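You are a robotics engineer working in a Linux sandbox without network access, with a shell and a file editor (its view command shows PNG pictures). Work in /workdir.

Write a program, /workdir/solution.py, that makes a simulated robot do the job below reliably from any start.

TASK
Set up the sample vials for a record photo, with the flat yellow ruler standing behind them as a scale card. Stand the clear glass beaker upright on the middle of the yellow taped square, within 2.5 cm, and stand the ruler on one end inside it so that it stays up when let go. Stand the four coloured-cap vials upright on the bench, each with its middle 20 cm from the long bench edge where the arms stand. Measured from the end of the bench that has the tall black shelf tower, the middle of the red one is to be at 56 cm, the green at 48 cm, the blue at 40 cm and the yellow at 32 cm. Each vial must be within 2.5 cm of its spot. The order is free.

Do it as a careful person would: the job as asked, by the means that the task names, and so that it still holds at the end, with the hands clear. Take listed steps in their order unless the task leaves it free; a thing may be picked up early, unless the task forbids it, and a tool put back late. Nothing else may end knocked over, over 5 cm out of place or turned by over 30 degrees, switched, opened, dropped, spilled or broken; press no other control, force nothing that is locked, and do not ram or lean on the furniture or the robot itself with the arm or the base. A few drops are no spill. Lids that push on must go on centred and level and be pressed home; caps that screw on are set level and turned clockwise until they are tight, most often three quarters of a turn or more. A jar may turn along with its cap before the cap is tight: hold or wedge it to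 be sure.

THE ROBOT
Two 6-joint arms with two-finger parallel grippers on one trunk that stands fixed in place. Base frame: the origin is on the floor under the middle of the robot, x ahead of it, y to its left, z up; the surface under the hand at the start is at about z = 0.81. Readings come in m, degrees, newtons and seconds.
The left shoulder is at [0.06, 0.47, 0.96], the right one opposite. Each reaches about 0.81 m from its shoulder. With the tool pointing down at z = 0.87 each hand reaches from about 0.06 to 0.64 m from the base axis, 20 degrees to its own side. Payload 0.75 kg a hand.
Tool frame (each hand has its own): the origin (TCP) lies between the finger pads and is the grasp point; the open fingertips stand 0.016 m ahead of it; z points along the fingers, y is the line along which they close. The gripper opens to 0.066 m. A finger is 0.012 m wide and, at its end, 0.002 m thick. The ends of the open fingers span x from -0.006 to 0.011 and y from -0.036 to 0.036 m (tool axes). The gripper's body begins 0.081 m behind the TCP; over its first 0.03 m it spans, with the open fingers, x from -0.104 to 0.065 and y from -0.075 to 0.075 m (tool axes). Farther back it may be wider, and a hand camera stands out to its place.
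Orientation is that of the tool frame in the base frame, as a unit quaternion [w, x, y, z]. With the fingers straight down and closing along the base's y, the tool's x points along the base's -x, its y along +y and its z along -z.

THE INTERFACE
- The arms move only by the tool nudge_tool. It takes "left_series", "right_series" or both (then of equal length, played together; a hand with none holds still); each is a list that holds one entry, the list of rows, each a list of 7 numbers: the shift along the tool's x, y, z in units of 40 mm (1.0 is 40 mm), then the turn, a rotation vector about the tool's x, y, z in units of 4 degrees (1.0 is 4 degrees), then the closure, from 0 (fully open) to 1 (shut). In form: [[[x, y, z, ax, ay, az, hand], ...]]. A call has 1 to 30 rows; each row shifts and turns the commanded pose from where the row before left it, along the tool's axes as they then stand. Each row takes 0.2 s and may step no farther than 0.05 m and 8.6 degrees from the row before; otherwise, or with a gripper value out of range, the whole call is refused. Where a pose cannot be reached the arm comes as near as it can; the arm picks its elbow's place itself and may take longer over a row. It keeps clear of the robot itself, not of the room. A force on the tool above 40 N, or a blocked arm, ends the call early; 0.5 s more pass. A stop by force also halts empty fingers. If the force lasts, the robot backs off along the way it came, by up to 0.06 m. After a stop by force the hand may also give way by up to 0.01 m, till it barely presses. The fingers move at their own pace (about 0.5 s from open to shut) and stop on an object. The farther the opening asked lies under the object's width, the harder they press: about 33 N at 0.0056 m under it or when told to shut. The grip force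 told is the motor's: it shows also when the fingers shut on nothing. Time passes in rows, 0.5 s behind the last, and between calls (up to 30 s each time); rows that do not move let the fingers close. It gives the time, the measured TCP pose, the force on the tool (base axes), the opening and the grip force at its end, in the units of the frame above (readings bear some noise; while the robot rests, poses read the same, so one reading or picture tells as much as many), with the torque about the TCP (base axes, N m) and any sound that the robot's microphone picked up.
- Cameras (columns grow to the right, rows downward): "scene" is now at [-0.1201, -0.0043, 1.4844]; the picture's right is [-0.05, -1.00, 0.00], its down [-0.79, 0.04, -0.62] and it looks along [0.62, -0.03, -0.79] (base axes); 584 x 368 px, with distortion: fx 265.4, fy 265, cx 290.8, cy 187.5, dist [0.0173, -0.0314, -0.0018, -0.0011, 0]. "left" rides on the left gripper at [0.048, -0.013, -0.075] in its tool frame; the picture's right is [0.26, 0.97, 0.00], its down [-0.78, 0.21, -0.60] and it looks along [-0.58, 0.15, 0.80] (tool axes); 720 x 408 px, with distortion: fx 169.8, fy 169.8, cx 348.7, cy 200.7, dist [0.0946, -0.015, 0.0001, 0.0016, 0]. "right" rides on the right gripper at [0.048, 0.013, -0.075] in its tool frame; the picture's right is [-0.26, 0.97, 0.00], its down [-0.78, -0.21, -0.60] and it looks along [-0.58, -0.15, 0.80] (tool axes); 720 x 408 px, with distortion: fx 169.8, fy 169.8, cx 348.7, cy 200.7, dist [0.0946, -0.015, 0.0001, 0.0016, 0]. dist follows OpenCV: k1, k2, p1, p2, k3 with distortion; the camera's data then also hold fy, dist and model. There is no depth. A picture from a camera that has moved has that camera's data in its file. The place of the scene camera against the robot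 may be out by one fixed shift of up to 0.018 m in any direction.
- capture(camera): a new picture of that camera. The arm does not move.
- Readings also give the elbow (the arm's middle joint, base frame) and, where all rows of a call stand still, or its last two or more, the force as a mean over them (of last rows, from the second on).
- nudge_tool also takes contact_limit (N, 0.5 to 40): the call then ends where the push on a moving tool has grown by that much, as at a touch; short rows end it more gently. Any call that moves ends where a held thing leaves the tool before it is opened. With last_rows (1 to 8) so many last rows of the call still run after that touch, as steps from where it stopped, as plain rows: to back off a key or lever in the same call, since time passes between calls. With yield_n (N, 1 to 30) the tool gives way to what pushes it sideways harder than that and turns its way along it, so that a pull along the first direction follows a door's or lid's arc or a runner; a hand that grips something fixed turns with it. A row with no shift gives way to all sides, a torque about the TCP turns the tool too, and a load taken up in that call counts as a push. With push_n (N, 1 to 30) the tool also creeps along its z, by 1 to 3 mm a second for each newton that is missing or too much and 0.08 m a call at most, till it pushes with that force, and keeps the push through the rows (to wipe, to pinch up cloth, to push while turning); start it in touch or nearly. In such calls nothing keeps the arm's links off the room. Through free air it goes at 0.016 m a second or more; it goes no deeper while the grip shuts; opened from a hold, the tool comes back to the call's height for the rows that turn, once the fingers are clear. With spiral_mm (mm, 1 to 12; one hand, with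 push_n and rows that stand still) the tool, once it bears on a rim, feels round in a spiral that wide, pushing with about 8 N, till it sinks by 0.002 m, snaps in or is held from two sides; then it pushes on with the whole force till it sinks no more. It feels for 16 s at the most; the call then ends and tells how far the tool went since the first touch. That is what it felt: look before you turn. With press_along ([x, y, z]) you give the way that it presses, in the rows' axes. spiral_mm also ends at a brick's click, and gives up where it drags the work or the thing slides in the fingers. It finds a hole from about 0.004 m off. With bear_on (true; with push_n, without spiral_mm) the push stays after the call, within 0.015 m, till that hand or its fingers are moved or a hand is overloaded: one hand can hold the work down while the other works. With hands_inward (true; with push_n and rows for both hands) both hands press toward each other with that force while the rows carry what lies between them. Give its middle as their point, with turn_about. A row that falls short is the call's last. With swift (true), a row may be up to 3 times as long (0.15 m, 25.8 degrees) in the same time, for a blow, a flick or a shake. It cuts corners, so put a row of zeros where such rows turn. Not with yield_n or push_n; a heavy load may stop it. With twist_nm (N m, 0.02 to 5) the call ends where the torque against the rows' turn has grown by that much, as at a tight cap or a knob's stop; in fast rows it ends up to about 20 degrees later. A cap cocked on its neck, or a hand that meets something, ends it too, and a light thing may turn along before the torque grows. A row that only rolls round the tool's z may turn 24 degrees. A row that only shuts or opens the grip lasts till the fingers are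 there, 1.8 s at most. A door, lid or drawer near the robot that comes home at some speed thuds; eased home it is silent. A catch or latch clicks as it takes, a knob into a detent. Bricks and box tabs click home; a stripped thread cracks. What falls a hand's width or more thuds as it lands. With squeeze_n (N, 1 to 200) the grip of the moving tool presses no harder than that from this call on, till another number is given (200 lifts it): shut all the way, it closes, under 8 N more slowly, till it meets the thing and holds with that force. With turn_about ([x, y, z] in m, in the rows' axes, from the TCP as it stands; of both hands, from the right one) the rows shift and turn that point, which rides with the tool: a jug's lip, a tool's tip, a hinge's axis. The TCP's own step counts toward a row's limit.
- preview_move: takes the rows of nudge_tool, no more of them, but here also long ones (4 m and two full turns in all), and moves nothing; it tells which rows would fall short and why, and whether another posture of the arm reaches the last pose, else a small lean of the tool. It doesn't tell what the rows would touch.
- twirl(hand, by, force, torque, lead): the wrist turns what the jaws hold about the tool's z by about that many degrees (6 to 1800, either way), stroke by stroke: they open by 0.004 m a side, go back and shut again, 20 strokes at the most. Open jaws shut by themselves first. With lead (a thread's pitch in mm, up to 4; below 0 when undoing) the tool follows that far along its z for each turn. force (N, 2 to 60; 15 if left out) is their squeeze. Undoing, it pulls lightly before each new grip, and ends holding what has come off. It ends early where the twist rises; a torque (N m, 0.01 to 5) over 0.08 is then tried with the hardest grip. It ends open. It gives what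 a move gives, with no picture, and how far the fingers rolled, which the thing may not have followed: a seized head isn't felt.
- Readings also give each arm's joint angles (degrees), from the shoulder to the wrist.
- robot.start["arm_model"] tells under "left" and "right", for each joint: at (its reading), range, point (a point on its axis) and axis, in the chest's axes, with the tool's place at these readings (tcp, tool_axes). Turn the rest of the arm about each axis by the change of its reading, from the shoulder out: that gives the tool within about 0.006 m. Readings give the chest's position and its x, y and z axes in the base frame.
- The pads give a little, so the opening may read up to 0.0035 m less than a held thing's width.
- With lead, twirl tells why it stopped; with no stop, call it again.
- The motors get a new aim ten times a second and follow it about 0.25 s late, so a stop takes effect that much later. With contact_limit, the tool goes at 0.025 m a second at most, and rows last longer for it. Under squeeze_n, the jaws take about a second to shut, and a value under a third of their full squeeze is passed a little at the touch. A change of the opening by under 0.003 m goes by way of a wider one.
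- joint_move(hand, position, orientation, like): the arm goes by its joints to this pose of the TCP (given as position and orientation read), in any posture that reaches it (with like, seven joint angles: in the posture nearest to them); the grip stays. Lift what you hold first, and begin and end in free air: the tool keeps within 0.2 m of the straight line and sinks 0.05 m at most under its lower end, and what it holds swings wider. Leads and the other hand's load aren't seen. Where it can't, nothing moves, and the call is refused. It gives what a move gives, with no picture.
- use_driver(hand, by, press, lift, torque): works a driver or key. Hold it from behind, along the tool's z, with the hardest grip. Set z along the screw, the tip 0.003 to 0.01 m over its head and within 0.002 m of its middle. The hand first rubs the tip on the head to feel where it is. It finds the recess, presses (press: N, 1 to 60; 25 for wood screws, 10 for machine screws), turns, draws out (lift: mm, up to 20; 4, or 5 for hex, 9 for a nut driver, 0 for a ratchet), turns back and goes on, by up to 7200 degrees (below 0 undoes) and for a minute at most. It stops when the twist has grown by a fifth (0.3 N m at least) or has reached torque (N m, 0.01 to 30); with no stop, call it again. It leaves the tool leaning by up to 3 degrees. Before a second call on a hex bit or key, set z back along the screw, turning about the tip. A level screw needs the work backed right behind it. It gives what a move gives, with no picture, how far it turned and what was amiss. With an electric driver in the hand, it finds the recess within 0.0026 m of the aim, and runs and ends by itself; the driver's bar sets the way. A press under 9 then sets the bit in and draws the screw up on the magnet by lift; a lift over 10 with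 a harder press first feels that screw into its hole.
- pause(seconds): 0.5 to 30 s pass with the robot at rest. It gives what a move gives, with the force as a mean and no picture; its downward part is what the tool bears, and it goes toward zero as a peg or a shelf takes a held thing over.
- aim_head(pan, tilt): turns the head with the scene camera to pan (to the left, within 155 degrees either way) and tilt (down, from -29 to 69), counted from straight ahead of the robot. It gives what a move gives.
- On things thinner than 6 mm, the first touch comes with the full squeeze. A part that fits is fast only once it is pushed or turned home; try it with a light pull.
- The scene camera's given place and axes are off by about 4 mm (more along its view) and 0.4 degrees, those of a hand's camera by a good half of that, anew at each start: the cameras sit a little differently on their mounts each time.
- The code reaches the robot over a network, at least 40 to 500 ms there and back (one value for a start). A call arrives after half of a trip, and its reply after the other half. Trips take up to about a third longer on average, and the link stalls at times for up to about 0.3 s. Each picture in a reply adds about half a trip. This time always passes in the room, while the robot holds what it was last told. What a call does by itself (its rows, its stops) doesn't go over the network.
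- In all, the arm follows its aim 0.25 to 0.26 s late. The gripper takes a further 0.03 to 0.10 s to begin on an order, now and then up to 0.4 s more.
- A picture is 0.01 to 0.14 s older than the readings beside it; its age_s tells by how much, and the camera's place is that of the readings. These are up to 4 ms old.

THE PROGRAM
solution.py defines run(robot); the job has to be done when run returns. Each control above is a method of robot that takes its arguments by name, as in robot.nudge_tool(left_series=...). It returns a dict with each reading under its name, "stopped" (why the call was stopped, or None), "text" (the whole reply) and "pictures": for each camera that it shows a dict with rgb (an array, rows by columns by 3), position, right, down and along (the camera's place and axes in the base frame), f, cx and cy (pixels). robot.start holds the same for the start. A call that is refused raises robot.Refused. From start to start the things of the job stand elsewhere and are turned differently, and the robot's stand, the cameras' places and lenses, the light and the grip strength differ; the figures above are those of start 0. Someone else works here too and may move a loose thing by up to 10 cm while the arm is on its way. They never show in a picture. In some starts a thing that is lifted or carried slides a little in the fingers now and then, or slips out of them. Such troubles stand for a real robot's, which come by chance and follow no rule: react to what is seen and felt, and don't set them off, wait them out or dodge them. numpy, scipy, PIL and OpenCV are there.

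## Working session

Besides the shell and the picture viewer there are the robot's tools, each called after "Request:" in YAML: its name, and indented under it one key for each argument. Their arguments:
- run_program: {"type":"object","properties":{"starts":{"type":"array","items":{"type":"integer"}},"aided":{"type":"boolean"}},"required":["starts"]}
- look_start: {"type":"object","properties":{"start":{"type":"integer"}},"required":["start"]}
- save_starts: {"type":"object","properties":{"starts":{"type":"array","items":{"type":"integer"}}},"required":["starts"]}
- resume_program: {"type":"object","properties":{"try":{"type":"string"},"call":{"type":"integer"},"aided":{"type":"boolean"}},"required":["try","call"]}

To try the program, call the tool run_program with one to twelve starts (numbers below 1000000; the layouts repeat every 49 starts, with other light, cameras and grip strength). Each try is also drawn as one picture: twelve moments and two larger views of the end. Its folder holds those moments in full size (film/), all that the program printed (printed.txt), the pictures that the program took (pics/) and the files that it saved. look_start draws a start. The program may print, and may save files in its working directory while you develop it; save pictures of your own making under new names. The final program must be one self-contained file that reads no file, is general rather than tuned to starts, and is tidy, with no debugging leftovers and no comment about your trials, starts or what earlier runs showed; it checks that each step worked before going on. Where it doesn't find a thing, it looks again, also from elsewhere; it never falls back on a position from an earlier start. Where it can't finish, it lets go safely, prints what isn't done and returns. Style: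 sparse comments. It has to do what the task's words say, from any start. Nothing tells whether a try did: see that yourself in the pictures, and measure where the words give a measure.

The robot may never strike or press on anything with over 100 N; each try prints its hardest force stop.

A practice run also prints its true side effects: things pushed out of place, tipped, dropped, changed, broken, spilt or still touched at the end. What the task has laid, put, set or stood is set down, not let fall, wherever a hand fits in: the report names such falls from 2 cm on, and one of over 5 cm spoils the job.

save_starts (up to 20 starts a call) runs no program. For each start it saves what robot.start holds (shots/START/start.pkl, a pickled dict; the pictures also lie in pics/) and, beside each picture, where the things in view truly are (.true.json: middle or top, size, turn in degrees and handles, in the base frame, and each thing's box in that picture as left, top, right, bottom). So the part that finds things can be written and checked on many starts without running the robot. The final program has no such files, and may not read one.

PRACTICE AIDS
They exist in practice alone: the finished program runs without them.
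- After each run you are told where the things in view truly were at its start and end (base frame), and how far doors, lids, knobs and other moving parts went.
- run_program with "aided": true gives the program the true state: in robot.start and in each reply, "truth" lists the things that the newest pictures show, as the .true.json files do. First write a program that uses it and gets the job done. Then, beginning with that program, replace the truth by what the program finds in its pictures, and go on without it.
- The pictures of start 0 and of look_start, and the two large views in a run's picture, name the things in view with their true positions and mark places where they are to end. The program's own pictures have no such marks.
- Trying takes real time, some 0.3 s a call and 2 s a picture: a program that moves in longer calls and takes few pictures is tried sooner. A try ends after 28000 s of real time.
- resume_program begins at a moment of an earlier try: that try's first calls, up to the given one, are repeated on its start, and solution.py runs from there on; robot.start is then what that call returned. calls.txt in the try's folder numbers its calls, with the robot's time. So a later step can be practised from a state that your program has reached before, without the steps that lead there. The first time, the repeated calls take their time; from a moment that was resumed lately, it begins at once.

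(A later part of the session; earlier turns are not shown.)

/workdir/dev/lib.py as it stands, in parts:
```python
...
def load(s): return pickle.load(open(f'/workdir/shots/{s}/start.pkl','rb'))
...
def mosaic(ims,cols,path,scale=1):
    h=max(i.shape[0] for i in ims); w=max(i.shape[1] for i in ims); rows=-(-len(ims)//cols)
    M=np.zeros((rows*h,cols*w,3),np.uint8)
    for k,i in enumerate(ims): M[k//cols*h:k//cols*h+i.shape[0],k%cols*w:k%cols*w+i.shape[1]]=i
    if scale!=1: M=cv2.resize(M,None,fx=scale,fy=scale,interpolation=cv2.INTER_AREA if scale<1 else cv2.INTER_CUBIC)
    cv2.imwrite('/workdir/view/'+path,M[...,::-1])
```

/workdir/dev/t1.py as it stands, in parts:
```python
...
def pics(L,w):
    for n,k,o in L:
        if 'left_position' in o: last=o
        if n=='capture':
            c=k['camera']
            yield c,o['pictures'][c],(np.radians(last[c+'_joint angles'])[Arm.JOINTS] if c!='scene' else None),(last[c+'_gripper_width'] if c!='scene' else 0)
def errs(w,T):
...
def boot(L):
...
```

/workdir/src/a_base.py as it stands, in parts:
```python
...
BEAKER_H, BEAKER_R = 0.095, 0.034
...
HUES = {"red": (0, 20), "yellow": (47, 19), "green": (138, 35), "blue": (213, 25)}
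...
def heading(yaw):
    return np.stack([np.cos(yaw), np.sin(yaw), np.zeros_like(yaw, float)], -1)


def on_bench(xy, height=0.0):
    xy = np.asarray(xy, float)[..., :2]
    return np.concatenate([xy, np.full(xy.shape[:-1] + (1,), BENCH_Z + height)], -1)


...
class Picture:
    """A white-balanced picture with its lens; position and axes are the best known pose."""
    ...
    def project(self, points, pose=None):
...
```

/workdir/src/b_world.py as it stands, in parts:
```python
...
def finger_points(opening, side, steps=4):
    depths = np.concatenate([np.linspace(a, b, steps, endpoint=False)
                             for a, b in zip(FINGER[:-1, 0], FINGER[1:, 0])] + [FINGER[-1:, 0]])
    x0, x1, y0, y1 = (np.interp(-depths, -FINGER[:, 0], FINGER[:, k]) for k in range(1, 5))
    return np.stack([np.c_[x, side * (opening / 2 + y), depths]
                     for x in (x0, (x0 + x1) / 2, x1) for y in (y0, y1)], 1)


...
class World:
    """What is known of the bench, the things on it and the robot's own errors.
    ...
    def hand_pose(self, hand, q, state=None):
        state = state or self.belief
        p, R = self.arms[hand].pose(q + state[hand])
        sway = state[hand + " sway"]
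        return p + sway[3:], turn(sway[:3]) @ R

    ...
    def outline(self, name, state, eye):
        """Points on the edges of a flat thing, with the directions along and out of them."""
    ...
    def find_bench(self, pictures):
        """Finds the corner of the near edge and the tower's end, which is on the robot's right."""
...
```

```bash
cd /workdir; cat src/b_world.py
```

```text
def rectangle(half_x, half_y, count_x, count_y):
    """Points on a rectangle's sides, with the directions along and out of them."""
    points, outward = [], []
    for side in (-1, 1):
        for s in (np.arange(count_x) + 0.5) / count_x * 2 - 1:
            points.append([0.92 * s * half_x, side * half_y, 0])
            outward.append([0, side, 0])
        for s in (np.arange(count_y) + 0.5) / count_y * 2 - 1:
            points.append([side * half_x, 0.8 * s * half_y, 0])
            outward.append([side, 0, 0])
    return np.array(points), np.array(outward, float)


def finger_points(opening, side, steps=4):
    depths = np.concatenate([np.linspace(a, b, steps, endpoint=False)
                             for a, b in zip(FINGER[:-1, 0], FINGER[1:, 0])] + [FINGER[-1:, 0]])
    x0, x1, y0, y1 = (np.interp(-depths, -FINGER[:, 0], FINGER[:, k]) for k in range(1, 5))
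    return np.stack([np.c_[x, side * (opening / 2 + y), depths]
                     for x in (x0, (x0 + x1) / 2, x1) for y in (y0, y1)], 1)


def bench_view(picture, height, step, x_range=(0.10, 0.90), y_range=(-0.80, 0.80)):
    xs, ys = np.arange(*x_range, step), np.arange(*y_range, step)
    return xs, ys, picture.project(on_bench(np.stack(np.meshgrid(xs, ys, indexing="ij"), -1), height))


def match_yellow(picture, pattern, reach, yaws):
    """Best place and yaw of a flat yellow pattern on the bench, and how well it fits (0 to 1)."""
    step = 0.003
    xs, ys, pixels = bench_view(picture, 0.001, step)
    yellow = np.clip(picture.sample(picture.vivid["yellow"], pixels) / 0.15 - 0.8, 0, 1)
    span = np.arange(-int(reach / step), int(reach / step) + 1) * step
    dx, dy = np.meshgrid(span, span, indexing="ij")
    best = (-np.inf, None)
    for yaw in yaws:
        inside, around = pattern(np.abs(dx * np.cos(yaw) + dy * np.sin(yaw)),
                                 np.abs(dy * np.cos(yaw) - dx * np.sin(yaw)))
        kernel = (inside / inside.sum() - around / around.sum()).astype(np.float32)
        score = cv2.filter2D(yellow, -1, kernel, borderType=cv2.BORDER_CONSTANT)
        i, j = np.unravel_index(score.argmax(), score.shape)
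        best = max(best, (score[i, j], (xs[i], ys[j], yaw)), key=lambda b: b[0])
    return np.array(best[1]), best[0]


def square_pattern(a, b):
    ring = np.abs(np.maximum(a, b) - (TAPE_OUTER + TAPE_INNER) / 2)
    return ring < 0.005, (ring > 0.010) & (ring < 0.020)


def ruler_pattern(a, b):
    out = np.maximum(a - RULER_L / 2, b - RULER_W / 2)
    return out < 0, (out > 0.003) & (out < 0.018)


def vial_score(pictures, colour, cap, axis):
    """Evidence for a coloured cap with a pale body leading from it against the axis."""
    total = 0.0
    for picture in pictures:
        pixel = picture.project(cap)
        if not picture.shows(pixel):
            continue
        scale = picture.pixel_size(cap)
        blobs = picture.blobs(colour)
        size = blobs[:, 2] / (2 * CAP_R * scale + 0.8)
        off = np.linalg.norm(blobs[:, :2] - pixel, axis=1) / (1.5 + 0.003 * scale)
        match = np.exp(-0.5 * off ** 2 - 0.5 * (np.log(size) / 0.35) ** 2).max(initial=0.0)
        body = cap - np.outer([0.016, 0.023, 0.030], axis)
        side = 0.014 * unit(np.cross(axis, cap - picture.position))
        middle, *beside = (picture.sample(picture.light, picture.project(body + k * side)).mean()
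                           for k in (0, -1, 1))
        pale = np.clip(middle - np.mean(beside), -0.3, 0.7) + np.clip(middle - max(beside), -0.3, 0.3)
        total += match * (0.6 + pale) - 0.2 * (1 - match)
    return total


def beaker_score(picture, centres):
    """Evidence for the outline of an upright beaker at each of the centres."""
    foot = on_bench(centres)[:, None]
    ring = heading(np.arange(32) * np.pi / 16)
    around = np.cross(UP, ring)
    rim = picture.edginess(foot + (BEAKER_R + 0.0005) * ring + (BEAKER_H - 0.0015) * UP, around)
    base = picture.edginess(foot + (BEAKER_R - 0.0025) * ring + 0.002 * UP, around)
    toward = (picture.position - foot) * [1, 1, 0]
    cosine = BEAKER_R / np.maximum(np.linalg.norm(toward, axis=-1, keepdims=True), 1.01 * BEAKER_R)
    heights = np.linspace(0.010, BEAKER_H - 0.010, 8)[:, None] * UP
    walls = [picture.edginess(foot + heights + (BEAKER_R - 0.0005) * (
        cosine * unit(toward) + side * np.sqrt(1 - cosine ** 2) * np.cross(UP, unit(toward))), UP).mean(1)
        for side in (-1, 1)]
    return 0.45 * rim.mean(1) + 0.15 * base.mean(1) + 0.1 * sum(walls) + 0.2 * np.minimum(*walls)


def grid_around(centre, reach, step):
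    span = np.arange(-round(reach / step), round(reach / step) + 1) * step
    return np.array(list(itertools.product(span, span))) + centre[:2]


class World:
    """What is known of the bench, the things on it and the robot's own errors.

    Blocks: "scene" (turn, shift), per hand its joint offsets and a posture-dependent "sway"
    (turn, shift), "square" and "bench" (x, y, yaw), "ruler" (place, yaw, pitch, roll),
    "beaker" (x, y) and per vial the place of its cap.
    """

    SWAY = np.r_[np.radians([0.4] * 3), [0.0015] * 3]

    def __init__(self, start):
        self.belief = Belief()
        self.belief.reset("scene", np.zeros(6), np.r_[np.radians([0.4] * 3), [0.008] * 3])
        self.arms, self.mounts, self.mount_shift, self.posture = {}, {}, {}, {}
        self.placed, self.lying = set(), {}
        for hand in HANDS:
            arm = self.arms[hand] = Arm(start["arm_model"][hand], np.array(start["chest position"]))
            picture = Picture(hand, start["pictures"][hand])
            self.mounts[hand] = (arm.tool.T @ (picture.position - start[hand + "_position"]),
                                 arm.tool.T @ picture.axes)
            self.mount_shift[hand], self.posture[hand] = np.zeros(3), arm.zero
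            shift = arm.jacobian(arm.zero)[:3] / 0.010
            self.belief.reset(hand, np.zeros(6), np.linalg.inv(
                shift.T @ shift + np.eye(6) / np.radians(4.0) ** 2))
            self.belief.reset(hand + " sway", np.zeros(6), self.SWAY)

    def hand_pose(self, hand, q, state=None):
        state = state or self.belief
        p, R = self.arms[hand].pose(q + state[hand])
        sway = state[hand + " sway"]
        return p + sway[3:], turn(sway[:3]) @ R

    def joints_for(self, hand, p, R, near):
        offsets, sway = self.belief[hand], self.belief[hand + " sway"]
        return self.arms[hand].solve(p - sway[3:], turn(-sway[:3]) @ R, near + offsets) - offsets

    def camera_pose(self, picture, state=None):
        state = state or self.belief
        if picture.camera == "scene":
            error = state["scene"]
            return picture.read_position + error[3:], picture.read_axes @ turn(error[:3])
        p, R = self.hand_pose(picture.camera, picture.joints, state)
        place, axes = self.mounts[picture.camera]
        return p + R @ (place + self.mount_shift[picture.camera]), R @ axes

    def admit(self, camera, data, joints=None, opening=OPEN):
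        picture = Picture(camera, data)
        if camera != "scene":
            place, axes = self.mounts[camera]
            R = picture.read_axes @ axes.T
            picture.joints = self.arms[camera].solve(picture.read_position - R @ place, R, joints)
            picture.opening = opening
            moved = np.linalg.norm(picture.joints - self.posture[camera])
            self.belief.fade(camera + " sway", 0.98 * np.exp(-moved / 0.8), self.SWAY)
            self.posture[camera] = picture.joints
        self.repose(picture)
        if camera != "scene":
            p, R = self.hand_pose(camera, picture.joints)
            for side in (-1, 1):
                sections = finger_points(opening, side) @ R.T + p
                picture.hide(sections[:5].reshape(-1, 3))
                picture.hide(sections[4:].reshape(-1, 3))
        return picture

    def repose(self, picture):
        picture.position, picture.axes = self.camera_pose(picture)

    def fit_mount(self, hand, pictures):
        """Finds where the hand's camera sits from the outlines of the open fingers."""
        along = np.linspace(0.05, 0.6, 10)[:, None]
        lines = [([-0.0053, 0.0003, 0.0157], [-0.0235, 0.0071, -0.058], side) for side in (-1, 1)]
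        lines.append(([0.0048, 0.0015, 0.0152], [0.0155, 0.0234, -0.0373], 1 if hand == "right" else -1))
        lines.append(([0.0048, 0.0015, 0.0152], [0.0155, 0.0234, -0.0373], -1 if hand == "right" else 1))
        shift = np.zeros(3)
        for step in (0.001, 0.0003):
            shifts = shift + step * np.array(list(itertools.product(range(-4, 5), repeat=3)))
            score = -0.01 * (shifts / 0.002) ** 2 @ np.ones(3)
            for picture in pictures:
                light = cv2.GaussianBlur(picture.light, (0, 0), 1.0)
                p, R = self.hand_pose(hand, picture.joints)
                self.repose(picture)
                for first, last, side in lines:
                    local = np.array(first) + along * np.subtract(last, first) + [0, picture.opening / 2, 0]
                    points = (local * [1, side, 1]) @ R.T + p
                    normal = picture.normals(points, unit(points[-1] - points[0]))
                    pixels = picture.project(points - ((shifts - self.mount_shift[hand]) @ R.T)[:, None])
                    step_size = picture.sample(light, pixels + normal) - picture.sample(light, pixels - normal)
                    score += np.sqrt(np.abs(step_size) + 0.01).mean(1)
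            shift = shifts[score.argmax()]
        self.mount_shift[hand] = shift

    def outline(self, name, state, eye):
        """Points on the edges of a flat thing, with the directions along and out of them."""
        values = state[name]
        if name == "square":
            (outer, out), (inner, _) = (rectangle(half, half, 4, 4) for half in (TAPE_OUTER, TAPE_INNER))
            points, outward = np.vstack([outer, inner]), np.vstack([out, -out])
            R, origin = turn(UP * values[2]), on_bench(values)
        elif name == "ruler":
            points, outward = rectangle(RULER_L / 2, RULER_W / 2, 14, 4)
            R, origin = ruler_axes(values), values[:3]
            sight = R.T @ (eye - origin) - points
            points[:, 2] = -RULER_T / 2 * np.sign(sight[:, 2]) * np.clip(
                20 * (unit(sight) * outward).sum(1), -1, 1)
        else:
            points = np.array([[x, 0, 0] for x in np.linspace(0.03, 0.36, 10)]
                              + [[0, y, 0] for y in np.linspace(0.03, 0.40, 10)])
            outward = np.repeat([[0, -1.0, 0], [-1.0, 0, 0]], 10, axis=0)
            R, origin = turn(UP * values[2]), on_bench(values)
        return points @ R.T + origin, np.cross(UP, outward) @ R.T, outward @ R.T

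    def linearise(self, picture, names, mean):
        """Pixels of the named things' points, and their slopes against the blocks involved."""
        camera = picture.camera
        blocks = ([camera] if camera == "scene" else [camera, camera + " sway"]) + names
        state = {name: mean[self.belief.index[name]] for name in blocks}
        pose = self.camera_pose(picture, state)

        def points_of(name):
            if name in HUES:
                return state[name][None]
            if name == "beaker":
                return on_bench(state[name], 0.75 * BEAKER_H)[None]
            return self.outline(name, state, pose[0])[0]

        points = {name: points_of(name) for name in names}
        stack = lambda parts: np.vstack(list(parts.values()))
        pixels = picture.project(stack(points), pose)
        slopes = []
        for block in blocks:
            for k in range(len(state[block])):
                state[block][k] += 1e-6
                if block in names:
                    moved = picture.project(stack({**points, block: points_of(block)}), pose)
                else:
                    moved = picture.project(stack(points), self.camera_pose(picture, state))
                slopes.append((moved - pixels) / 1e-6)
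                state[block][k] -= 1e-6
        owner = np.repeat(names, [len(points[name]) for name in names])
        index = np.concatenate([self.belief.index[block] for block in blocks])
        picture.position, picture.axes = pose
        return pixels, np.clip(np.stack(slopes, -1), -1e5, 1e5), owner, index, state

    def rough_fit(self, picture, names):
        """A first guess of the belief's mean that lays the things on patches of their colour."""
        belief = self.belief
        pixels, J, owner, index, _ = self.linearise(picture, names, belief.mean)
        shown = picture.shows(pixels, -25) if picture.camera == "scene" else pixels[:, 0] > -5e3
        values, vectors = np.linalg.eigh(belief.cov[np.ix_(index, index)])
        keep = values > 1e-12
        root = vectors[:, keep] * np.sqrt(values[keep])
        gaps = {}
        for name in names:
            colour = name if name in HUES else "yellow"
            mask = np.zeros(picture.hidden.shape, np.uint8)
            if name in HUES:
                for u, v, *_ in picture.blobs(name):
                    mask[int(round(v)), int(round(u))] = 1
            else:
                tint = picture.tint[colour]
                mask[(picture.vivid[colour] > 0.15) & (tint > 0.5 * cv2.dilate(tint, np.ones((5, 5))))] = 1
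                mask -= cv2.erode(mask, np.ones((3, 3), np.uint8))
            gaps[name] = cv2.distanceTransform(1 - mask, cv2.DIST_L2, 3)
        random = np.random.default_rng(0)
        best = np.zeros((1, root.shape[1]))
        for spread, count in ((1.2, 4000), (0.3, 1500), (0.1, 800), (0.04, 500)):
            draws = best[random.integers(len(best), size=count)]
            draws = np.vstack([best, draws + spread * random.standard_normal(draws.shape)])
            moved = pixels + np.einsum("pak,dk->dpa", J @ root, draws, optimize=True)
            width = 1.5 + 5 * spread
            score = np.zeros(len(draws))
            for name in names:
                part = moved[:, (owner == name) & shown]
                if part.size:
                    near = 1 / (1 + (picture.sample(gaps[name], part, 1e3) / width) ** 2)
                    near = np.where(picture.shows(part), near, 0.25)
                    score += near.sum(1) * (1.0 if name in HUES else 0.1)
            score -= 0.01 * (draws ** 2).sum(1)
            best = draws[np.argsort(-score)[:12]]
        return belief.mean + belief.cov[:, index] @ (vectors[:, keep] / np.sqrt(values[keep])) @ best[0]

    def find_edges(self, picture, name, pixels, state, gate):
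        """Normals of a thing's edge points, how far out the picture has them, and where it does."""
        normal = picture.normals(*self.outline(name, state, picture.position))
        steps = np.arange(-gate - 2.5, gate + 3)
        line = pixels[:, None] + steps[:, None] * normal[:, None]
        if name == "bench":
            fall = np.diff(picture.sample(picture.light, line), axis=1)
            least = 0.08
        else:
            fall = -np.diff(picture.sample(picture.tint["yellow"], line), axis=1)
            least = 6.0
        middles = steps[:-1] + 0.5
        peak = (fall[:, 2:-2] / (1 + 0.5 * (middles[2:-2] / gate) ** 2)).argmax(1) + 2
        rows = np.arange(len(peak))[:, None]
        window = peak[:, None] + np.arange(-2, 3)
        top = fall[rows[:, 0], peak]
        weight = np.maximum(fall[rows, window] - 0.4 * top[:, None], 0) + 1e-9
        offset = (weight * middles[window]).sum(1) / weight.sum(1)
        found = (top > least) & picture.shows(pixels + offset[:, None] * normal)
        if name != "bench":
            inside = pixels + (offset[:, None] - 1) * normal
            found &= picture.sample(picture.vivid["yellow"], inside) > 0.12
        return normal, offset, found

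    def track(self, picture, names=None):
        """Fits the belief to a picture. Gives, for each thing in view, the share that was seen."""
        belief = self.belief
        names = [name for name in ("square", "ruler", "bench", *HUES)
                 if name in self.placed and (names is None or name in names)]
        mean = self.rough_fit(picture, [name for name in names if name != "bench"])
        for gate in (6, 4, 3, 3):
            pixels, J, owner, index, state = self.linearise(picture, names, mean)
            shown = picture.shows(pixels)
            rows, misses, seen = [np.zeros((0, len(index)))], [np.zeros(0)], {}
            for name in names:
                mine = owner == name
                if not shown[mine].any():
                    continue
                if name in HUES:
                    scale = picture.pixel_size(state[name])
                    blobs = picture.blobs(name)
                    blobs = blobs[np.abs(np.log(blobs[:, 2] / (2 * CAP_R * scale + 0.8))) < 0.55]
                    gaps = np.linalg.norm(blobs[:, :2] - pixels[mine], axis=1)
                    seen[name] = float(gaps.min(initial=np.inf) < gate + 0.003 * scale)
                    if not seen[name]:
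                        continue
                    slope, miss = J[mine][0], blobs[gaps.argmin(), :2] - pixels[mine][0]
                    sigma, outlier = 0.4 + 0.0005 * scale, np.linalg.norm(miss)
                else:
                    normal, offset, found = self.find_edges(picture, name, pixels[mine], state, gate)
                    found &= shown[mine]
                    seen[name] = (found & (np.abs(offset) < 1.5)).sum() / max(shown[mine].sum(), 6)
                    if gate == 3 and seen[name] < 0.2:
                        continue
                    slope, miss = np.einsum("pa,pak->pk", normal, J[mine])[found], offset[found]
                    sigma, outlier = 0.8, miss
                weight = np.ones(len(miss)) / sigma / np.sqrt(1 + (outlier / (0.5 * gate * sigma)) ** 2)
                rows.append(slope * weight[:, None])
                misses.append(miss * weight)
            rows = np.vstack(rows)
            innovation = np.concatenate(misses) + rows @ (mean - belief.mean)[index]
            mean = belief.mean + belief.gain(index, rows) @ innovation
        belief.absorb(index, rows, innovation)
        self.repose(picture)
        return seen

    def track_beaker(self, picture, reach=0.015):
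        centre = self.belief["beaker"]
        for span, step in ((reach, 0.0015), (0.0015, 0.0005)):
            grid = grid_around(centre, span, step)
            score = beaker_score(picture, grid)
            centre = grid[score.argmax()]
        if score.max() < 0.2:
            return False
        target = on_bench(centre, 0.75 * BEAKER_H)
        pixel, sigma = picture.project(target), 0.7 + 0.0012 * picture.pixel_size(target)
        pixels, J, _, index, _ = self.linearise(picture, ["beaker"], self.belief.mean)
        if min(pixel[0], pixels[0, 0]) > -5e3:
            self.belief.absorb(index, J[0] / sigma, (pixel - pixels[0]) / sigma)
        self.repose(picture)
        return True

    def put(self, name, mean, spread):
        self.belief.reset(name, mean, spread)
        self.placed.add(name)

    def find_square(self, picture):
        place, fit = match_yellow(picture, square_pattern, 0.10, np.radians(np.arange(-42, 45, 6)))
        if fit > 0.3:
            self.put("square", place, [0.02, 0.02, 0.06])

    def find_ruler(self, picture):
        place, fit = match_yellow(picture, ruler_pattern, 0.18, np.radians(np.arange(0, 180, 3)))
        if fit > 0.6:
            self.put("ruler", [*place[:2], BENCH_Z + RULER_T / 2, place[2], 0, 0],
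                     [0.008, 0.008, 0.0002, 0.03, 0.001, 0.001])

    def find_bench(self, pictures):
        """Finds the corner of the near edge and the tower's end, which is on the robot's right."""
        square = self.belief["square"]
        yaws = square[2] + np.radians(np.arange(-4, 4.1, 1))
        distances = np.arange(0.09, 0.9, 0.002)
        found = []
        for way, spans in ((-np.pi / 2, np.linspace(-0.25, 0.05, 16)), (np.pi, np.linspace(0.0, 0.35, 16))):
            best = (0.0, None, None)
            for picture, yaw in itertools.product(pictures, yaws):
                if way == np.pi and picture.position[0] < square[0] - 0.5:
                    continue
                out = heading(yaw + way)
                points = on_bench(square) + distances[:, None, None] * out + spans[:, None] * np.cross(UP, out)
                inner, outer = (picture.project(points + k * out) for k in (-0.004, 0.004))
                rise = picture.sample(picture.light, outer) - picture.sample(picture.light, inner)
                rise = np.clip(rise, 0, 1) * (picture.shows(inner) & picture.shows(outer))
                score = np.convolve(np.sort(rise, axis=1)[:, 3:-3].mean(1), np.ones(3) / 3, "same")
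                strong = np.nonzero(score > 0.25)[0]
                if len(strong):
                    k = strong[0] + score[strong[0]:strong[0] + 6].argmax()
                    best = max(best, (score[k], distances[k], yaw), key=lambda b: b[0])
            if best[1] is None:
                return
            found.append(best)
        (_, to_end, end_yaw), (_, to_edge, edge_yaw) = found
        normals = np.array([heading(end_yaw - np.pi / 2), heading(edge_yaw + np.pi)])[:, :2]
        corner = square[:2] + np.linalg.solve(normals, [to_end, to_edge])
        self.put("bench", [*corner, (end_yaw + edge_yaw) / 2], [0.008, 0.008, 0.02])

    def within_reach(self, point):
        return 0.15 < point[0] < 0.85 and min(
            np.linalg.norm((point - arm.shoulder)[:2]) for arm in self.arms.values()) < 0.80

    def best_vial(self, pictures, colour, may_lie=True):
        """The likeliest vial of a colour: its score, its cap's place and, if it lies, its yaw."""
        best = (-np.inf, None, None)
        for picture in pictures:
            for blob in picture.blobs(colour):
                cap = picture.at_height(blob[:2], CAP_AT)
                if not (self.within_reach(cap) and picture.shows(blob[:2])):
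                    continue
                options = [(vial_score(pictures, colour, cap, UP), cap, None)]
                cap = picture.at_height(blob[:2], VIAL_R)
                if may_lie and 0.5 < blob[2] / (2 * CAP_R * picture.pixel_size(cap) + 0.8) < 1.8:
                    options += [(vial_score(pictures, colour, cap, heading(yaw)) - 0.2, cap, yaw)
                                for yaw in np.radians(np.arange(0, 360, 15))]
                best = max([best] + options, key=lambda b: b[0])
        return best

    def find_vial(self, pictures, colour, may_lie=True):
        score, cap, yaw = self.best_vial(pictures, colour, may_lie)
        if score < 0.55:
            self.placed.discard(colour)
            return
        if colour not in self.placed or np.linalg.norm(cap - self.belief[colour]) > 0.007:
            self.put(colour, cap, [0.008, 0.008, 0.001])
        self.lying[colour] = yaw

    def find_beaker(self, pictures):
        xs, ys = np.arange(0.24, 0.85, 0.005), np.arange(-0.65, 0.65, 0.005)
        grid = np.stack(np.meshgrid(xs, ys, indexing="ij"), -1)
        coarse = sum(beaker_score(picture, grid.reshape(-1, 2)) for picture in pictures)
        coarse = coarse.reshape(grid.shape[:2]).astype(np.float32)
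        peaks = np.argwhere(coarse == cv2.dilate(coarse, np.ones((9, 9), np.uint8)))
        peaks = sorted((tuple(k) for k in peaks if self.within_reach(on_bench(grid[tuple(k)]))),
                       key=lambda k: -coarse[k])
        found = []
        for peak in peaks[:8]:
            near = grid_around(grid[peak], 0.006, 0.0015)
            score = sum(beaker_score(picture, near) for picture in pictures)
            found.append((score.max(), near[score.argmax()]))
        return sorted(found, key=lambda f: -f[0])
```

```bash
cd /workdir; cat dev/t1.py; cat dev/lib.py; cat dev/base.py
```

```text
import sys,time,pickle,glob
exec(open('../src/a_base.py').read()+open('../src/b_world.py').read())
np.set_printoptions(precision=1,suppress=True,linewidth=200)
def pics(L,w):
    for n,k,o in L:
        if 'left_position' in o: last=o
        if n=='capture':
            c=k['camera']
            yield c,o['pictures'][c],(np.radians(last[c+'_joint angles'])[Arm.JOINTS] if c!='scene' else None),(last[c+'_gripper_width'] if c!='scene' else 0)
def errs(w,T):
    out=[]
    for n in ['square','ruler','beaker',*HUES]:
        if n in w.placed:
            e=min((w.belief[n][:2]-np.array(t.get('centre',t.get('top')))[:2] for t in T if (n if n not in HUES else 'sample vial') in t['name']),key=np.linalg.norm)*1000
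            out.append(f'{n[:2]}({e[0]:.0f},{e[1]:.0f})'+('L' if w.lying.get(n) is not None else ''))
        else: out.append(n[:2]+'(--)')
    if 'bench' in w.placed:
        sq=[t for t in T if 'square' in t['name']][0]['top']; e=(w.belief['bench'][:2]-sq[:2]+[.312,.44])*1000; out.append(f'bench({e[0]:.0f},{e[1]:.0f},{np.degrees(w.belief["bench"][2]):.1f})')
    return ' '.join(out)
def boot(L):
    st=L[0][2]; w=World(st); P=list(pics(L,w))
    first={h:w.admit(h,st['pictures'][h],w.arms[h].zero) for h in HANDS}
    le,ri,sc=[w.admit(*p) for p in P[:3]]
    for p in (le,ri): w.fit_mount(p.camera,[first[p.camera],p])
    w.find_square(sc); w.find_ruler(sc)
    for c in HUES: w.find_vial([sc],c,False)
    S=[w.track(p) for p in (sc,ri,le)]
    r2=w.admit(*P[3]); S.append(w.track(r2))
    for p in (sc,ri,le): w.repose(p)
    return w,P,(sc,ri,le,r2),S
if __name__=='__main__':
  for s in sys.argv[1:]:
    L=pickle.load(open(f'../runs/006_start{s}/log.pkl','rb')); T=L[0][2]['truth']; t0=time.time()
    w,P,V,S=boot(L); t1=time.time()
    w.find_bench(V)
    for c in HUES: w.find_vial(V[:3],c)
    t2=time.time(); B=w.find_beaker(V[:3]); w.put('beaker',B[0][1],[.005,.005]); t3=time.time()
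    print(s,errs(w,T),'B',[round(float(b[0]),2) for b in B[:3]],'mount',w.mount_shift['left']*1000,w.mount_shift['right']*1000,f'{t1-t0:.1f} {t2-t1:.1f} {t3-t2:.1f}')
    print('    ',[' '.join(f'{v:.1f}' for v in x.values()) for x in S],np.degrees(w.belief['left']),np.degrees(w.belief['right']))
import json,pickle,numpy as np,cv2
from scipy.spatial.transform import Rotation as Rot
from scipy.optimize import least_squares
class Cam:
    def __init__(s,p):
        s.p=np.array(p['position'],float); R=np.array([p['right'],p['down'],p['along']],float).T
        u,_,v=np.linalg.svd(R); s.R=u@v
        s.K=np.array([[p['f'],0,p['cx']],[0,p.get('fy',p['f']),p['cy']],[0,0,1]],float); s.d=np.array(p['dist'],float); s.rgb=p.get('rgb')
    def proj(s,P):
        P=np.atleast_2d(np.array(P,float)); q=(P-s.p)@s.R
        x,y=q[:,0]/q[:,2],q[:,1]/q[:,2]; r2=x*x+y*y; k1,k2,p1,p2,k3=s.d
        g=1+k1*r2+k2*r2**2+k3*r2**3
        xd=x*g+2*p1*x*y+p2*(r2+2*x*x); yd=y*g+p1*(r2+2*y*y)+2*p2*x*y
        return np.c_[xd*s.K[0,0]+s.K[0,2],yd*s.K[1,1]+s.K[1,2]]
    def ray(s,uv):
        uv=np.atleast_2d(np.array(uv,float))
        n=cv2.undistortPointsIter(uv[:,None],s.K,s.d,None,None,(3,60,1e-8))[:,0]
        return np.c_[n,np.ones(len(n))]@s.R.T
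    def plane(s,uv,z):
        r=s.ray(uv); return s.p+r*((z-s.p[2])/r[:,2])[:,None]
def load(s): return pickle.load(open(f'/workdir/shots/{s}/start.pkl','rb'))
def truth(s):
    T={}
    for c in ['scene','left','right']:
        for t in json.load(open(f'/workdir/shots/{s}/pics/000_{c}.true.json'))['things']:
            T[(t['name'],tuple(t.get('centre',t.get('top'))))]=t
    return list(T.values())
def ortho(c,z,x0,x1,y0,y1,res):
    xs=np.arange(x1,x0,-res); ys=np.arange(y1,y0,-res)
    X,Y=np.meshgrid(xs,ys,indexing='ij'); uv=c.proj(np.c_[X.ravel(),Y.ravel(),np.full(X.size,z)]).reshape(*X.shape,2).astype(np.float32)
    return cv2.remap(c.rgb,uv[...,0],uv[...,1],cv2.INTER_CUBIC)
import itertools
def q2R(q): return Rot.from_quat([q[1],q[2],q[3],q[0]]).as_matrix()
def corners(t):
    c=np.array(t['centre']); s=np.array(t['size'])/2; R=Rot.from_euler('z',t['yaw'],degrees=True).as_matrix()
    if 'vial' in t['name']:
        a=np.linspace(0,6.28,16); return np.array([c+[s[1]*np.cos(b),s[1]*np.sin(b),k*s[2]] for b in a for k in (-1,1)])
    return np.array([c+R@(s*k) for k in itertools.product((-1,1),repeat=3)])
def mosaic(ims,cols,path,scale=1):
    h=max(i.shape[0] for i in ims); w=max(i.shape[1] for i in ims); rows=-(-len(ims)//cols)
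    M=np.zeros((rows*h,cols*w,3),np.uint8)
    for k,i in enumerate(ims): M[k//cols*h:k//cols*h+i.shape[0],k%cols*w:k%cols*w+i.shape[1]]=i
    if scale!=1: M=cv2.resize(M,None,fx=scale,fy=scale,interpolation=cv2.INTER_AREA if scale<1 else cv2.INTER_CUBIC)
    cv2.imwrite('/workdir/view/'+path,M[...,::-1])
import pickle, numpy as np
from scipy.spatial.transform import Rotation as Rot
np.set_printoptions(precision=4,suppress=True,linewidth=200)
SH={'left':np.array([.06,.47,.96]),'right':np.array([.06,-.47,.96])}
def q2R(q): return Rot.from_quat([q[1],q[2],q[3],q[0]]).as_matrix()
def R2q(R):
    q=Rot.from_matrix(R).as_quat(); return [float(q[3]),float(q[0]),float(q[1]),float(q[2])]
def tool(yaw,tilt,roll=0):
    return (Rot.from_euler('ZY',[yaw,180-tilt],degrees=True)*Rot.from_euler('z',roll,degrees=True)).as_matrix()
def az(h,p): return np.degrees(np.arctan2(p[1]-SH[h][1],p[0]-SH[h][0]))
class B:
    def __init__(s,robot):
        s.r=robot; s.log=[('start',{},robot.start)]; s.last=robot.start
        s.cmd={h:s.pose(h) for h in SH}; s.g={h:0. for h in SH}
    def pose(s,h): return np.array(s.last[h+'_position']),q2R(s.last[h+'_orientation'])
    def call(s,name,**k):
        o=getattr(s.r,name)(**k); s.log.append((name,dict(k,cmd=dict(s.cmd)),o))
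        if 'left_position' in o: s.last=o
        return o
    def rows(s,h,p,R,g=None,step=.03,turn=6,hold=0):
        p0,R0=s.cmd[h]; rv=Rot.from_matrix(R0.T@R).as_rotvec(degrees=True); p=np.array(p,float)
        n=max(1,int(np.ceil(max(np.linalg.norm(p-p0)/step,np.linalg.norm(rv)/turn))))
        if g is not None: s.g[h]=g
        out=[]
        for i in range(n):
            Ri=R0@Rot.from_rotvec(rv*i/n,degrees=True).as_matrix()
            out.append([*map(float,Ri.T@(p-p0)/n/.04),*map(float,rv/n/4),s.g[h]])
        s.cmd[h]=(p,R)
        return out+[[0,0,0,0,0,0,s.g[h]]]*hold
    def go(s,h,p,R,g=None,step=.03,turn=6,hold=0,**k):
        rows=s.rows(h,p,R,g,step,turn,hold)
        for i in range(0,len(rows),30): o=s.call('nudge_tool',**{h+'_series':[rows[i:i+30]]},**k)
        pp,RR=s.pose(h)
        print(h,'cmd',np.array(p),'err',(pp-p)*1000,Rot.from_matrix(RR@R.T).as_rotvec(degrees=True).round(1),'F',o[h+'_contact_force'],'w',o[h+'_gripper_width'],o[h+'_finger_force'],o['stopped'],list(o['pictures']),o['time_s'])
        return o
    def save(s): pickle.dump(s.log,open('log.pkl','wb'))
def settle(b,h,p,R,tol=.0015,n=5,**k):
    p=np.array(p,float)
    for i in range(n):
        pp,RR=b.pose(h); e=p-pp; r=Rot.from_matrix(R@RR.T)
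        if np.linalg.norm(e)<tol and r.magnitude()<.012: break
        b.go(h,b.cmd[h][0]+e,r.as_matrix()@b.cmd[h][1],**k)
    print('  settled',(b.pose(h)[0]-p)*1000)
def line(b,h,p,R,**k):
    pp,RR=b.pose(h); return b.go(h,np.array(p),R,**k)
def find(T,name): return [t for t in T if name in t['name']]
def shot(b,*cams):
    for c in cams: o=b.call('capture',camera=c)
    return o
def tr(b,name):
    for t in find(b.call('capture',camera='scene')['truth'],name): print('   TRUTH',t)
from scipy.optimize import least_squares
JJ=[0,1,3,4,5,6]
def fk(m,q):
    R=np.eye(3); t=np.zeros(3)
    for j,a in zip(JJ,q):
        Rj=Rot.from_rotvec(np.array(m['axis'][j])*np.radians(a-m['at'][j])).as_matrix(); p=np.array(m['point'][j])
        t=t+R@(p-Rj@p); R=R@Rj
    u,_,v=np.linalg.svd(R@np.array(m['tool_axes']).T)
    return R@m['tcp']+t+[0,0,.96],u@v
def ik(m,p,R,q0):
    def f(q):
        pp,RR=fk(m,q); return np.r_[(pp-p)*5,Rot.from_matrix(RR@R.T).as_rotvec()]
    return least_squares(f,q0).x
```

View /workdir/start0/pics/000_scene.png

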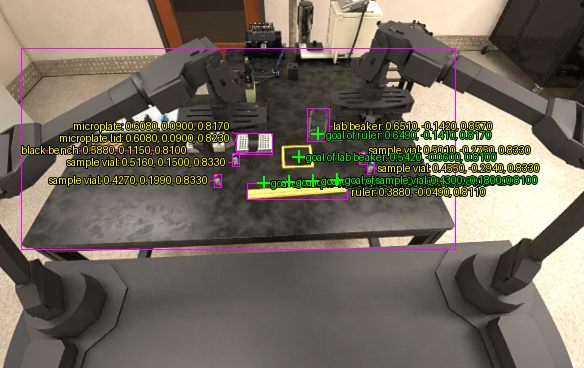

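```bash
cd /workdir/dev; cat e4.py; python3 t1.py 0 1 3 5 7 9 10 11 16 17 2>&1 | grep -v Warn
```

```text
import builtins
def run(robot):
    global print
    b=B(robot); print=lambda *a,**k:None
    def truth():
        return T
    try:
        b.call('aim_head',pan=-3,tilt=50)
        park={'left':([.28,.44,1.08],tool(-45,30)),'right':([.28,-.44,1.08],tool(45,30))}
        for h in park: b.go(h,*park[h])
        T=shot(b,'left','right','scene')['truth']
        b.go('right',[.36,-.28,1.05],tool(20,0)); shot(b,'right')
        def tilt(h,c): 
            r=np.linalg.norm((c-SH[h])[:2]); return np.degrees(np.arcsin(np.clip((r-.53)/.2,.26,.8)))
        def visit(h,c,zs,t=None,side=0):
            R=tool(az(h,c),t or tilt(h,c))
            for z in zs: b.go(h,np.r_[c[:2],z]+side*R[:,1],R,g=.4); o=shot(b,h)
            b.go(h,np.r_[c[:2],1.03],R)
        c=np.array(find(T,'beaker')[0]['centre']); visit('right',c,[1.02,.975],max(30,tilt('right',c)),-.033)
        for h in ('right','left'):
            for t in find(T,'sample vial'):
                c=np.array(t['centre']); sq=find(T,'square')[0]['top']
                if (c[1]<sq[1])==(h=='right'): visit(h,c,[.97,.905])
            b.go(h,*park[h])
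        shot(b,'scene')
    finally: b.save()
0 sq(14,9) ru(--) be(8,9) re(6,5) ye(6,4) gr(9,5) bl(5,3) bench(17,9,0.2) B [1.16, 0.56, 0.42] mount [-3.   2.  -3.7] [-1.4  1.7 -4.2] 1.4 1.0 1.9
     ['0.7 1.0 1.0 1.0 1.0', '0.5 1.0 1.0', '0.5 1.0 1.0', '0.9 1.0 1.0'] [ 0.7 -0.3  0.3 -2.2 -1.2 -0.3] [-1.  -2.1  1.9  1.4 -0.5 -2.2]
1 sq(12,5) ru(6,3) be(9,2) re(6,5) ye(7,1) gr(6,4) bl(6,1) bench(-19,15,-2.8) B [1.04, 0.45, 0.38] mount [ 0.7  3.3 -1.7] [-3.7 -0.7 -4.2] 1.4 0.7 1.9
     ['0.7 0.6 1.0 1.0 1.0 1.0', '0.6 0.7 1.0 1.0', '0.6 1.0 1.0 1.0', '0.3 1.0 1.0 1.0'] [-0.   1.1 -1.6 -1.3  2.3 -1.3] [ 0.7  0.9 -0.5 -1.6 -0.8  0.7]
3 sq(8,7) ru(4,1) be(10,1) re(1,5) ye(3,2) gr(2,5) bl(1,3) bench(19,8,2.2) B [1.02, 0.35, 0.33] mount [-3.7  1.  -5.2] [-4.3  3.  -1.3] 1.4 0.5 1.9
     ['0.8 0.9 1.0 1.0 1.0 1.0', '0.2 0.1 1.0 1.0', '0.4 0.6 1.0 1.0', '0.3 0.4 1.0 1.0'] [-2.5  1.5 -0.4  3.5 -0.  -1.2] [ 0.1 -0.3 -0.5 -0.   2.5  0.8]
5 sq(6,1) ru(6,1) be(11,2) re(6,0) ye(5,1) gr(5,1) bl(6,2) bench(15,7,0.4) B [0.7, 0.46, 0.45] mount [ 0.3 -2.3 -5.2] [-2.7 -0.3 -1.2] 1.3 0.4 1.8
     ['1.0 1.0 1.0 1.0 1.0 1.0', '0.3 1.0 1.0 1.0', '0.7 1.0 1.0 1.0 1.0', '1.0 1.0'] [-3.1  0.1  0.2  6.4 -0.8 -2.7] [-0.9 -0.2  0.3  3.2 -0.8  0.2]
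7 sq(2,-3) ru(3,0) be(9,-2) re(2,0) ye(4,-1) gr(1,0) bl(3,-1) bench(10,3,0.5) B [1.2, 0.51, 0.46] mount [-3.7  1.3  3. ] [-1.7 -1.  -3.9] 1.4 0.6 1.9
     ['0.8 1.0 1.0 1.0 1.0 1.0', '0.7 0.9 1.0 1.0', '0.4 0.8 1.0 1.0', '0.7 1.0 1.0'] [ 1.   0.1 -0.1 -2.8  1.6 -1.6] [ 0.7  0.1  0.5 -2.8 -0.4  3. ]
9 sq(15,8) ru(--) be(16,3) re(8,4) ye(9,-1) gr(8,4) bl(6,-1) bench(16,4,0.4) B [0.72, 0.54, 0.5] mount [-3.7  2.7  1.7] [-1.3  1.3 -1. ] 1.3 0.7 1.8
     ['0.8 1.0 1.0 1.0 1.0', '0.2 1.0 1.0', '0.4 1.0 1.0', '1.0 1.0'] [ 0.4 -0.2  0.3 -2.1 -1.2  1.2] [ 1.7  0.   0.1 -6.  -0.1 -0.7]
10 sq(3,0) ru(5,2) be(6,5) re(5,1) ye(3,3) gr(2,2) bl(5,4) bench(16,9,0.7) B [0.71, 0.42, 0.37] mount [-2.7  1.3 -0.3] [-3.3  0.  -0.7] 1.3 0.5 1.6
     ['1.0 1.0 1.0 1.0 1.0 1.0', '0.8 1.0 1.0 1.0 1.0', '0.5 1.0 1.0', '0.8 1.0 0.0 1.0 1.0'] [ 1.1  1.2 -0.  -2.3  1.1  0.7] [-2.2  0.1  0.5  5.8 -1.  -0. ]
11 sq(-3,1) ru(-3,0) be(0,-1) re(-2,2) ye(-3,-1) gr(-1,2) bl(-2,-0) bench(5,6,0.3) B [1.02, 0.55, 0.49] mount [-3.7  1.3  0.8] [-4.3  0.3 -4.6] 1.3 0.5 1.7
     ['0.9 1.0 1.0 1.0 1.0 1.0', '0.8 1.0 1.0 1.0', '0.7', '1.0 1.0 1.0'] [-1.1  0.7  0.6  3.1  1.   2. ] [ 1.2  0.1  1.  -1.9 -0.4 -1. ]
16 sq(9,-5) ru(5,-3) be(10,-9) re(8,-4) ye(6,-5) gr(8,-4) bl(4,-3) bench(-0,6,-0.9) B [0.45, 0.4, 0.39] mount [-1.7  0.7 -2.2] [-1.7 -0.3 -5.2] 1.3 0.5 1.7
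     ['0.9 1.0 1.0 1.0 1.0 1.0', '0.4 0.7 1.0 1.0', '0.6 0.4 1.0 1.0', '0.9 1.0'] [ 1.6 -0.9  0.8 -2.7 -1.3 -1.5] [-1.1  0.7  0.5  1.2 -0.5 -0.6]
17 sq(4,-2) ru(4,-3) be(5,-1) re(3,-4) ye(3,-1) gr(2,-4) bl(3,-1) bench(12,4,0.5) B [1.08, 0.45, 0.4] mount [ 1.6  0.  -4.9] [-2.3 -1.   1.9] 1.3 0.5 1.7
     ['0.8 1.0 1.0 1.0 1.0 1.0', '0.4 1.0 0.0 1.0', '0.6 1.0 1.0 1.0 1.0', '1.0 1.0 1.0'] [ 1.  -0.4  2.   1.7 -2.3  1.8] [ 0.6 -0.6  0.8 -0.7 -0.1  1.5]
```

```bash
cd /workdir/dev; cat > ov.py <<'EOF'
def overlay(w,p,rgb,scale=3,names=None,crop=None):
    im=cv2.resize(np.ascontiguousarray(rgb),None,fx=scale,fy=scale,interpolation=cv2.INTER_CUBIC)
    def dots(P,c,r=1):
        for u,v in p.project(np.atleast_2d(P)):
            if u>-5e3: cv2.circle(im,(int(((u+.5)*scale-.5)*16),int(((v+.5)*scale-.5)*16)),int(r*16),c,-1,cv2.LINE_AA,4)
    for n in names or w.placed:
        if n in ('square','ruler','bench'): dots(w.outline(n,w.belief,p.position)[0],(255,0,0),1.5)
        elif n=='beaker':
            ring=heading(np.arange(24)*np.pi/12)*BEAKER_R
            for h in (0,BEAKER_H): dots(on_bench(w.belief[n],h)+ring,(0,255,255),1.2)
        elif n in HUES: dots(w.belief[n],(255,0,255),2)
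    if p.camera!='scene':
        P,R=w.hand_pose(p.camera,p.joints)
        for s in (-1,1): dots(finger_points(p.opening,s).reshape(-1,3)@R.T+P,(0,255,0),1.2)
    if crop is not None:
        c=p.project(np.array(crop[0]))*scale; im=cv2.getRectSubPix(im,crop[1],(float(c[0]),float(c[1])))
    return im
EOF
cat > t2.py <<'EOF'
exec(open('t1.py').read().split("if __name__")[0]); exec(open('ov.py').read())
from lib import mosaic
World.fit_mount=lambda *a:None
ims=[]
for s in sys.argv[1:]:
    L=pickle.load(open(f'../runs/006_start{s}/log.pkl','rb')); T=L[0][2]['truth']
    w,P,V,S=boot(L); w.find_bench(V); print(s,errs(w,T),S)
    ims.append(overlay(w,V[3],P[3][1]['rgb'],4,crop=(on_bench(w.belief['square']),(700,500))))
    ims.append(overlay(w,V[1],P[1][1]['rgb'],4,crop=(on_bench(w.belief['square']),(700,500))))
mosaic(ims,2,'a.png')
EOF
python3 t2.py 1 3 2>&1 | grep -v Warn
```

```text
1 sq(10,5) ru(5,3) be(--) re(5,5) ye(5,0) gr(5,4) bl(4,0) bench(-24,17,-3.2) [{'square': np.float64(0.65625), 'ruler': np.float64(0.5555555555555556), 'red': 1.0, 'yellow': 1.0, 'green': 1.0, 'blue': 1.0}, {'square': np.float64(0.7777777777777778), 'ruler': np.float64(0.7222222222222222), 'yellow': 1.0, 'blue': 1.0}, {'square': np.float64(0.5), 'ruler': np.float64(1.0), 'red': 1.0, 'green': 1.0}, {'ruler': np.float64(1.0), 'yellow': 1.0, 'blue': 1.0}]
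3 sq(9,5) ru(3,0) be(--) re(1,4) ye(2,2) gr(1,4) bl(1,3) bench(19,7,2.3) [{'square': np.float64(0.75), 'ruler': np.float64(0.8611111111111112), 'red': 1.0, 'yellow': 1.0, 'green': 1.0, 'blue': 1.0}, {'square': np.float64(0.28125), 'ruler': np.float64(0.05555555555555555), 'yellow': 1.0, 'blue': 1.0}, {'square': np.float64(0.47619047619047616), 'ruler': np.float64(0.6111111111111112), 'red': 1.0, 'green': 1.0}, {'square': np.float64(0.36363636363636365), 'ruler': np.float64(0.3333333333333333), 'yellow': 1.0, 'blue': 1.0}]
```

View /workdir/view/a.png

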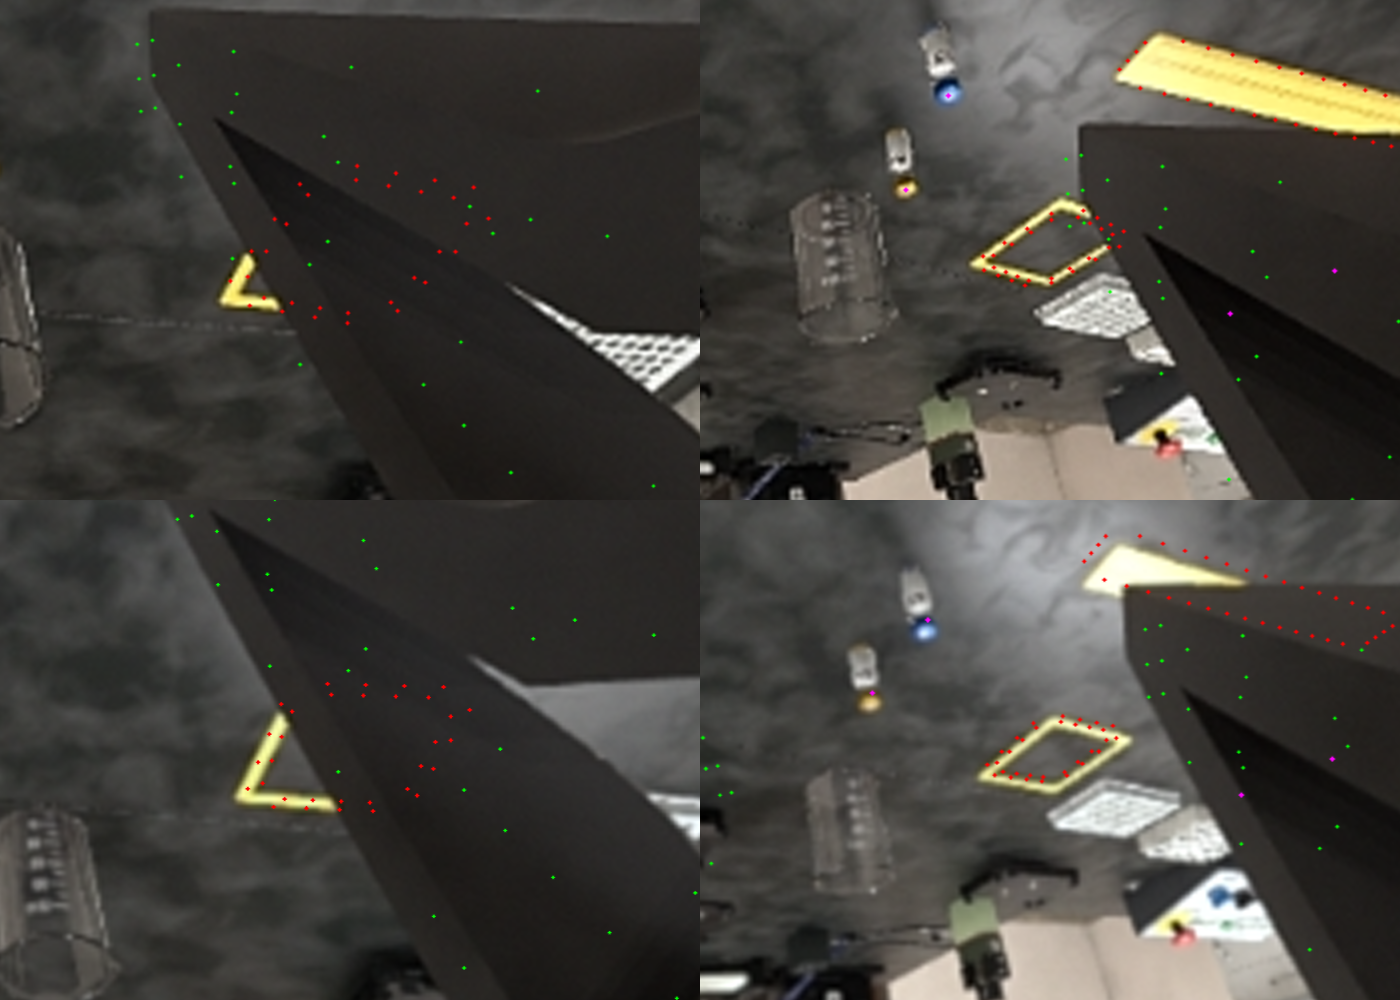

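```bash
cd /workdir/dev; cat > t3.py <<'EOF'
exec(open('t1.py').read().split("if __name__")[0]); exec(open('ov.py').read())
from lib import mosaic
L=pickle.load(open(f'../runs/006_start3/log.pkl','rb')); T=L[0][2]['truth']
for t in T: print(t)
ims=[]
for s in [0,1,3,5,7,9,10,11,16,17]:
    L=pickle.load(open(f'../runs/006_start{s}/log.pkl','rb')); P=list(pics(L,None))
    p=Picture('scene',P[2][1]); rgb=P[2][1]['rgb']
    T=L[0][2]['truth']; r=[t for t in T if t['name']=='ruler'][0]
    c=p.project(np.array(r['centre'])); 
    a=cv2.getRectSubPix(rgb,(150,100),(float(c[0]),float(c[1]-25))); b=cv2.getRectSubPix(np.clip(p.vivid['yellow']*600,0,255).astype(np.uint8),(150,100),(float(c[0]),float(c[1]-25)))
    ims+=[a,np.dstack([b]*3)]
mosaic(ims,4,'a.png',2.5)
EOF
python3 t3.py
```

```text
{'name': 'sample vial', 'centre': [0.472, 0.241, 0.833], 'size': [0.015, 0.015, 0.046], 'yaw': 31.0, 'tilt': 0, 'foot_top_z': [0.81, 0.856]}
{'name': 'black bench', 'top': [0.638, 0.165, 0.81], 'size': [1.21, 0.7], 'yaw': -90.0}
{'name': 'sample vial', 'centre': [0.554, 0.215, 0.833], 'size': [0.015, 0.015, 0.046], 'yaw': 8.0, 'tilt': 0, 'foot_top_z': [0.81, 0.856]}
{'name': 'lab beaker', 'centre': [0.699, -0.184, 0.857], 'size': [0.075, 0.071, 0.095], 'yaw': -77.0, 'tilt': 0, 'foot_top_z': [0.81, 0.905]}
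{'name': 'yellow taped square', 'top': [0.592, -0.01, 0.81], 'size': [0.09, 0.09], 'yaw': -90.0}
{'name': 'ruler', 'centre': [0.38, -0.007, 0.811], 'size': [0.312, 0.034, 0.003], 'yaw': -83.0, 'tilt': 0, 'foot_top_z': [0.81, 0.813]}
{'name': 'sample vial', 'centre': [0.453, -0.269, 0.833], 'size': [0.015, 0.015, 0.046], 'yaw': -53.0, 'tilt': 0, 'foot_top_z': [0.81, 0.856]}
{'name': 'sample vial', 'centre': [0.525, -0.264, 0.833], 'size': [0.015, 0.015, 0.046], 'yaw': -60.0, 'tilt': 0, 'foot_top_z': [0.81, 0.856]}
{'name': 'hundred gram test weight', 'centre': [0.657, 0.692, 0.835], 'size': [0.022, 0.022, 0.039], 'yaw': -90.0, 'tilt': 0, 'foot_top_z': [0.816, 0.855]}
{'name': 'fifty gram test weight', 'centre': [0.657, 0.657, 0.831], 'size': [0.018, 0.018, 0.03], 'yaw': -90.0, 'tilt': 0, 'foot_top_z': [0.816, 0.846]}
{'name': 'twenty gram test weight', 'centre': [0.657, 0.626, 0.827], 'size': [0.013, 0.013, 0.023], 'yaw': -90.0, 'tilt': 0, 'foot_top_z': [0.816, 0.838]}
{'name': 'test weight stand', 'centre': [0.657, 0.66, 0.818], 'size': [0.104, 0.042, 0.016], 'yaw': -90.0, 'tilt': 0, 'foot_top_z': [0.81, 0.826]}
```

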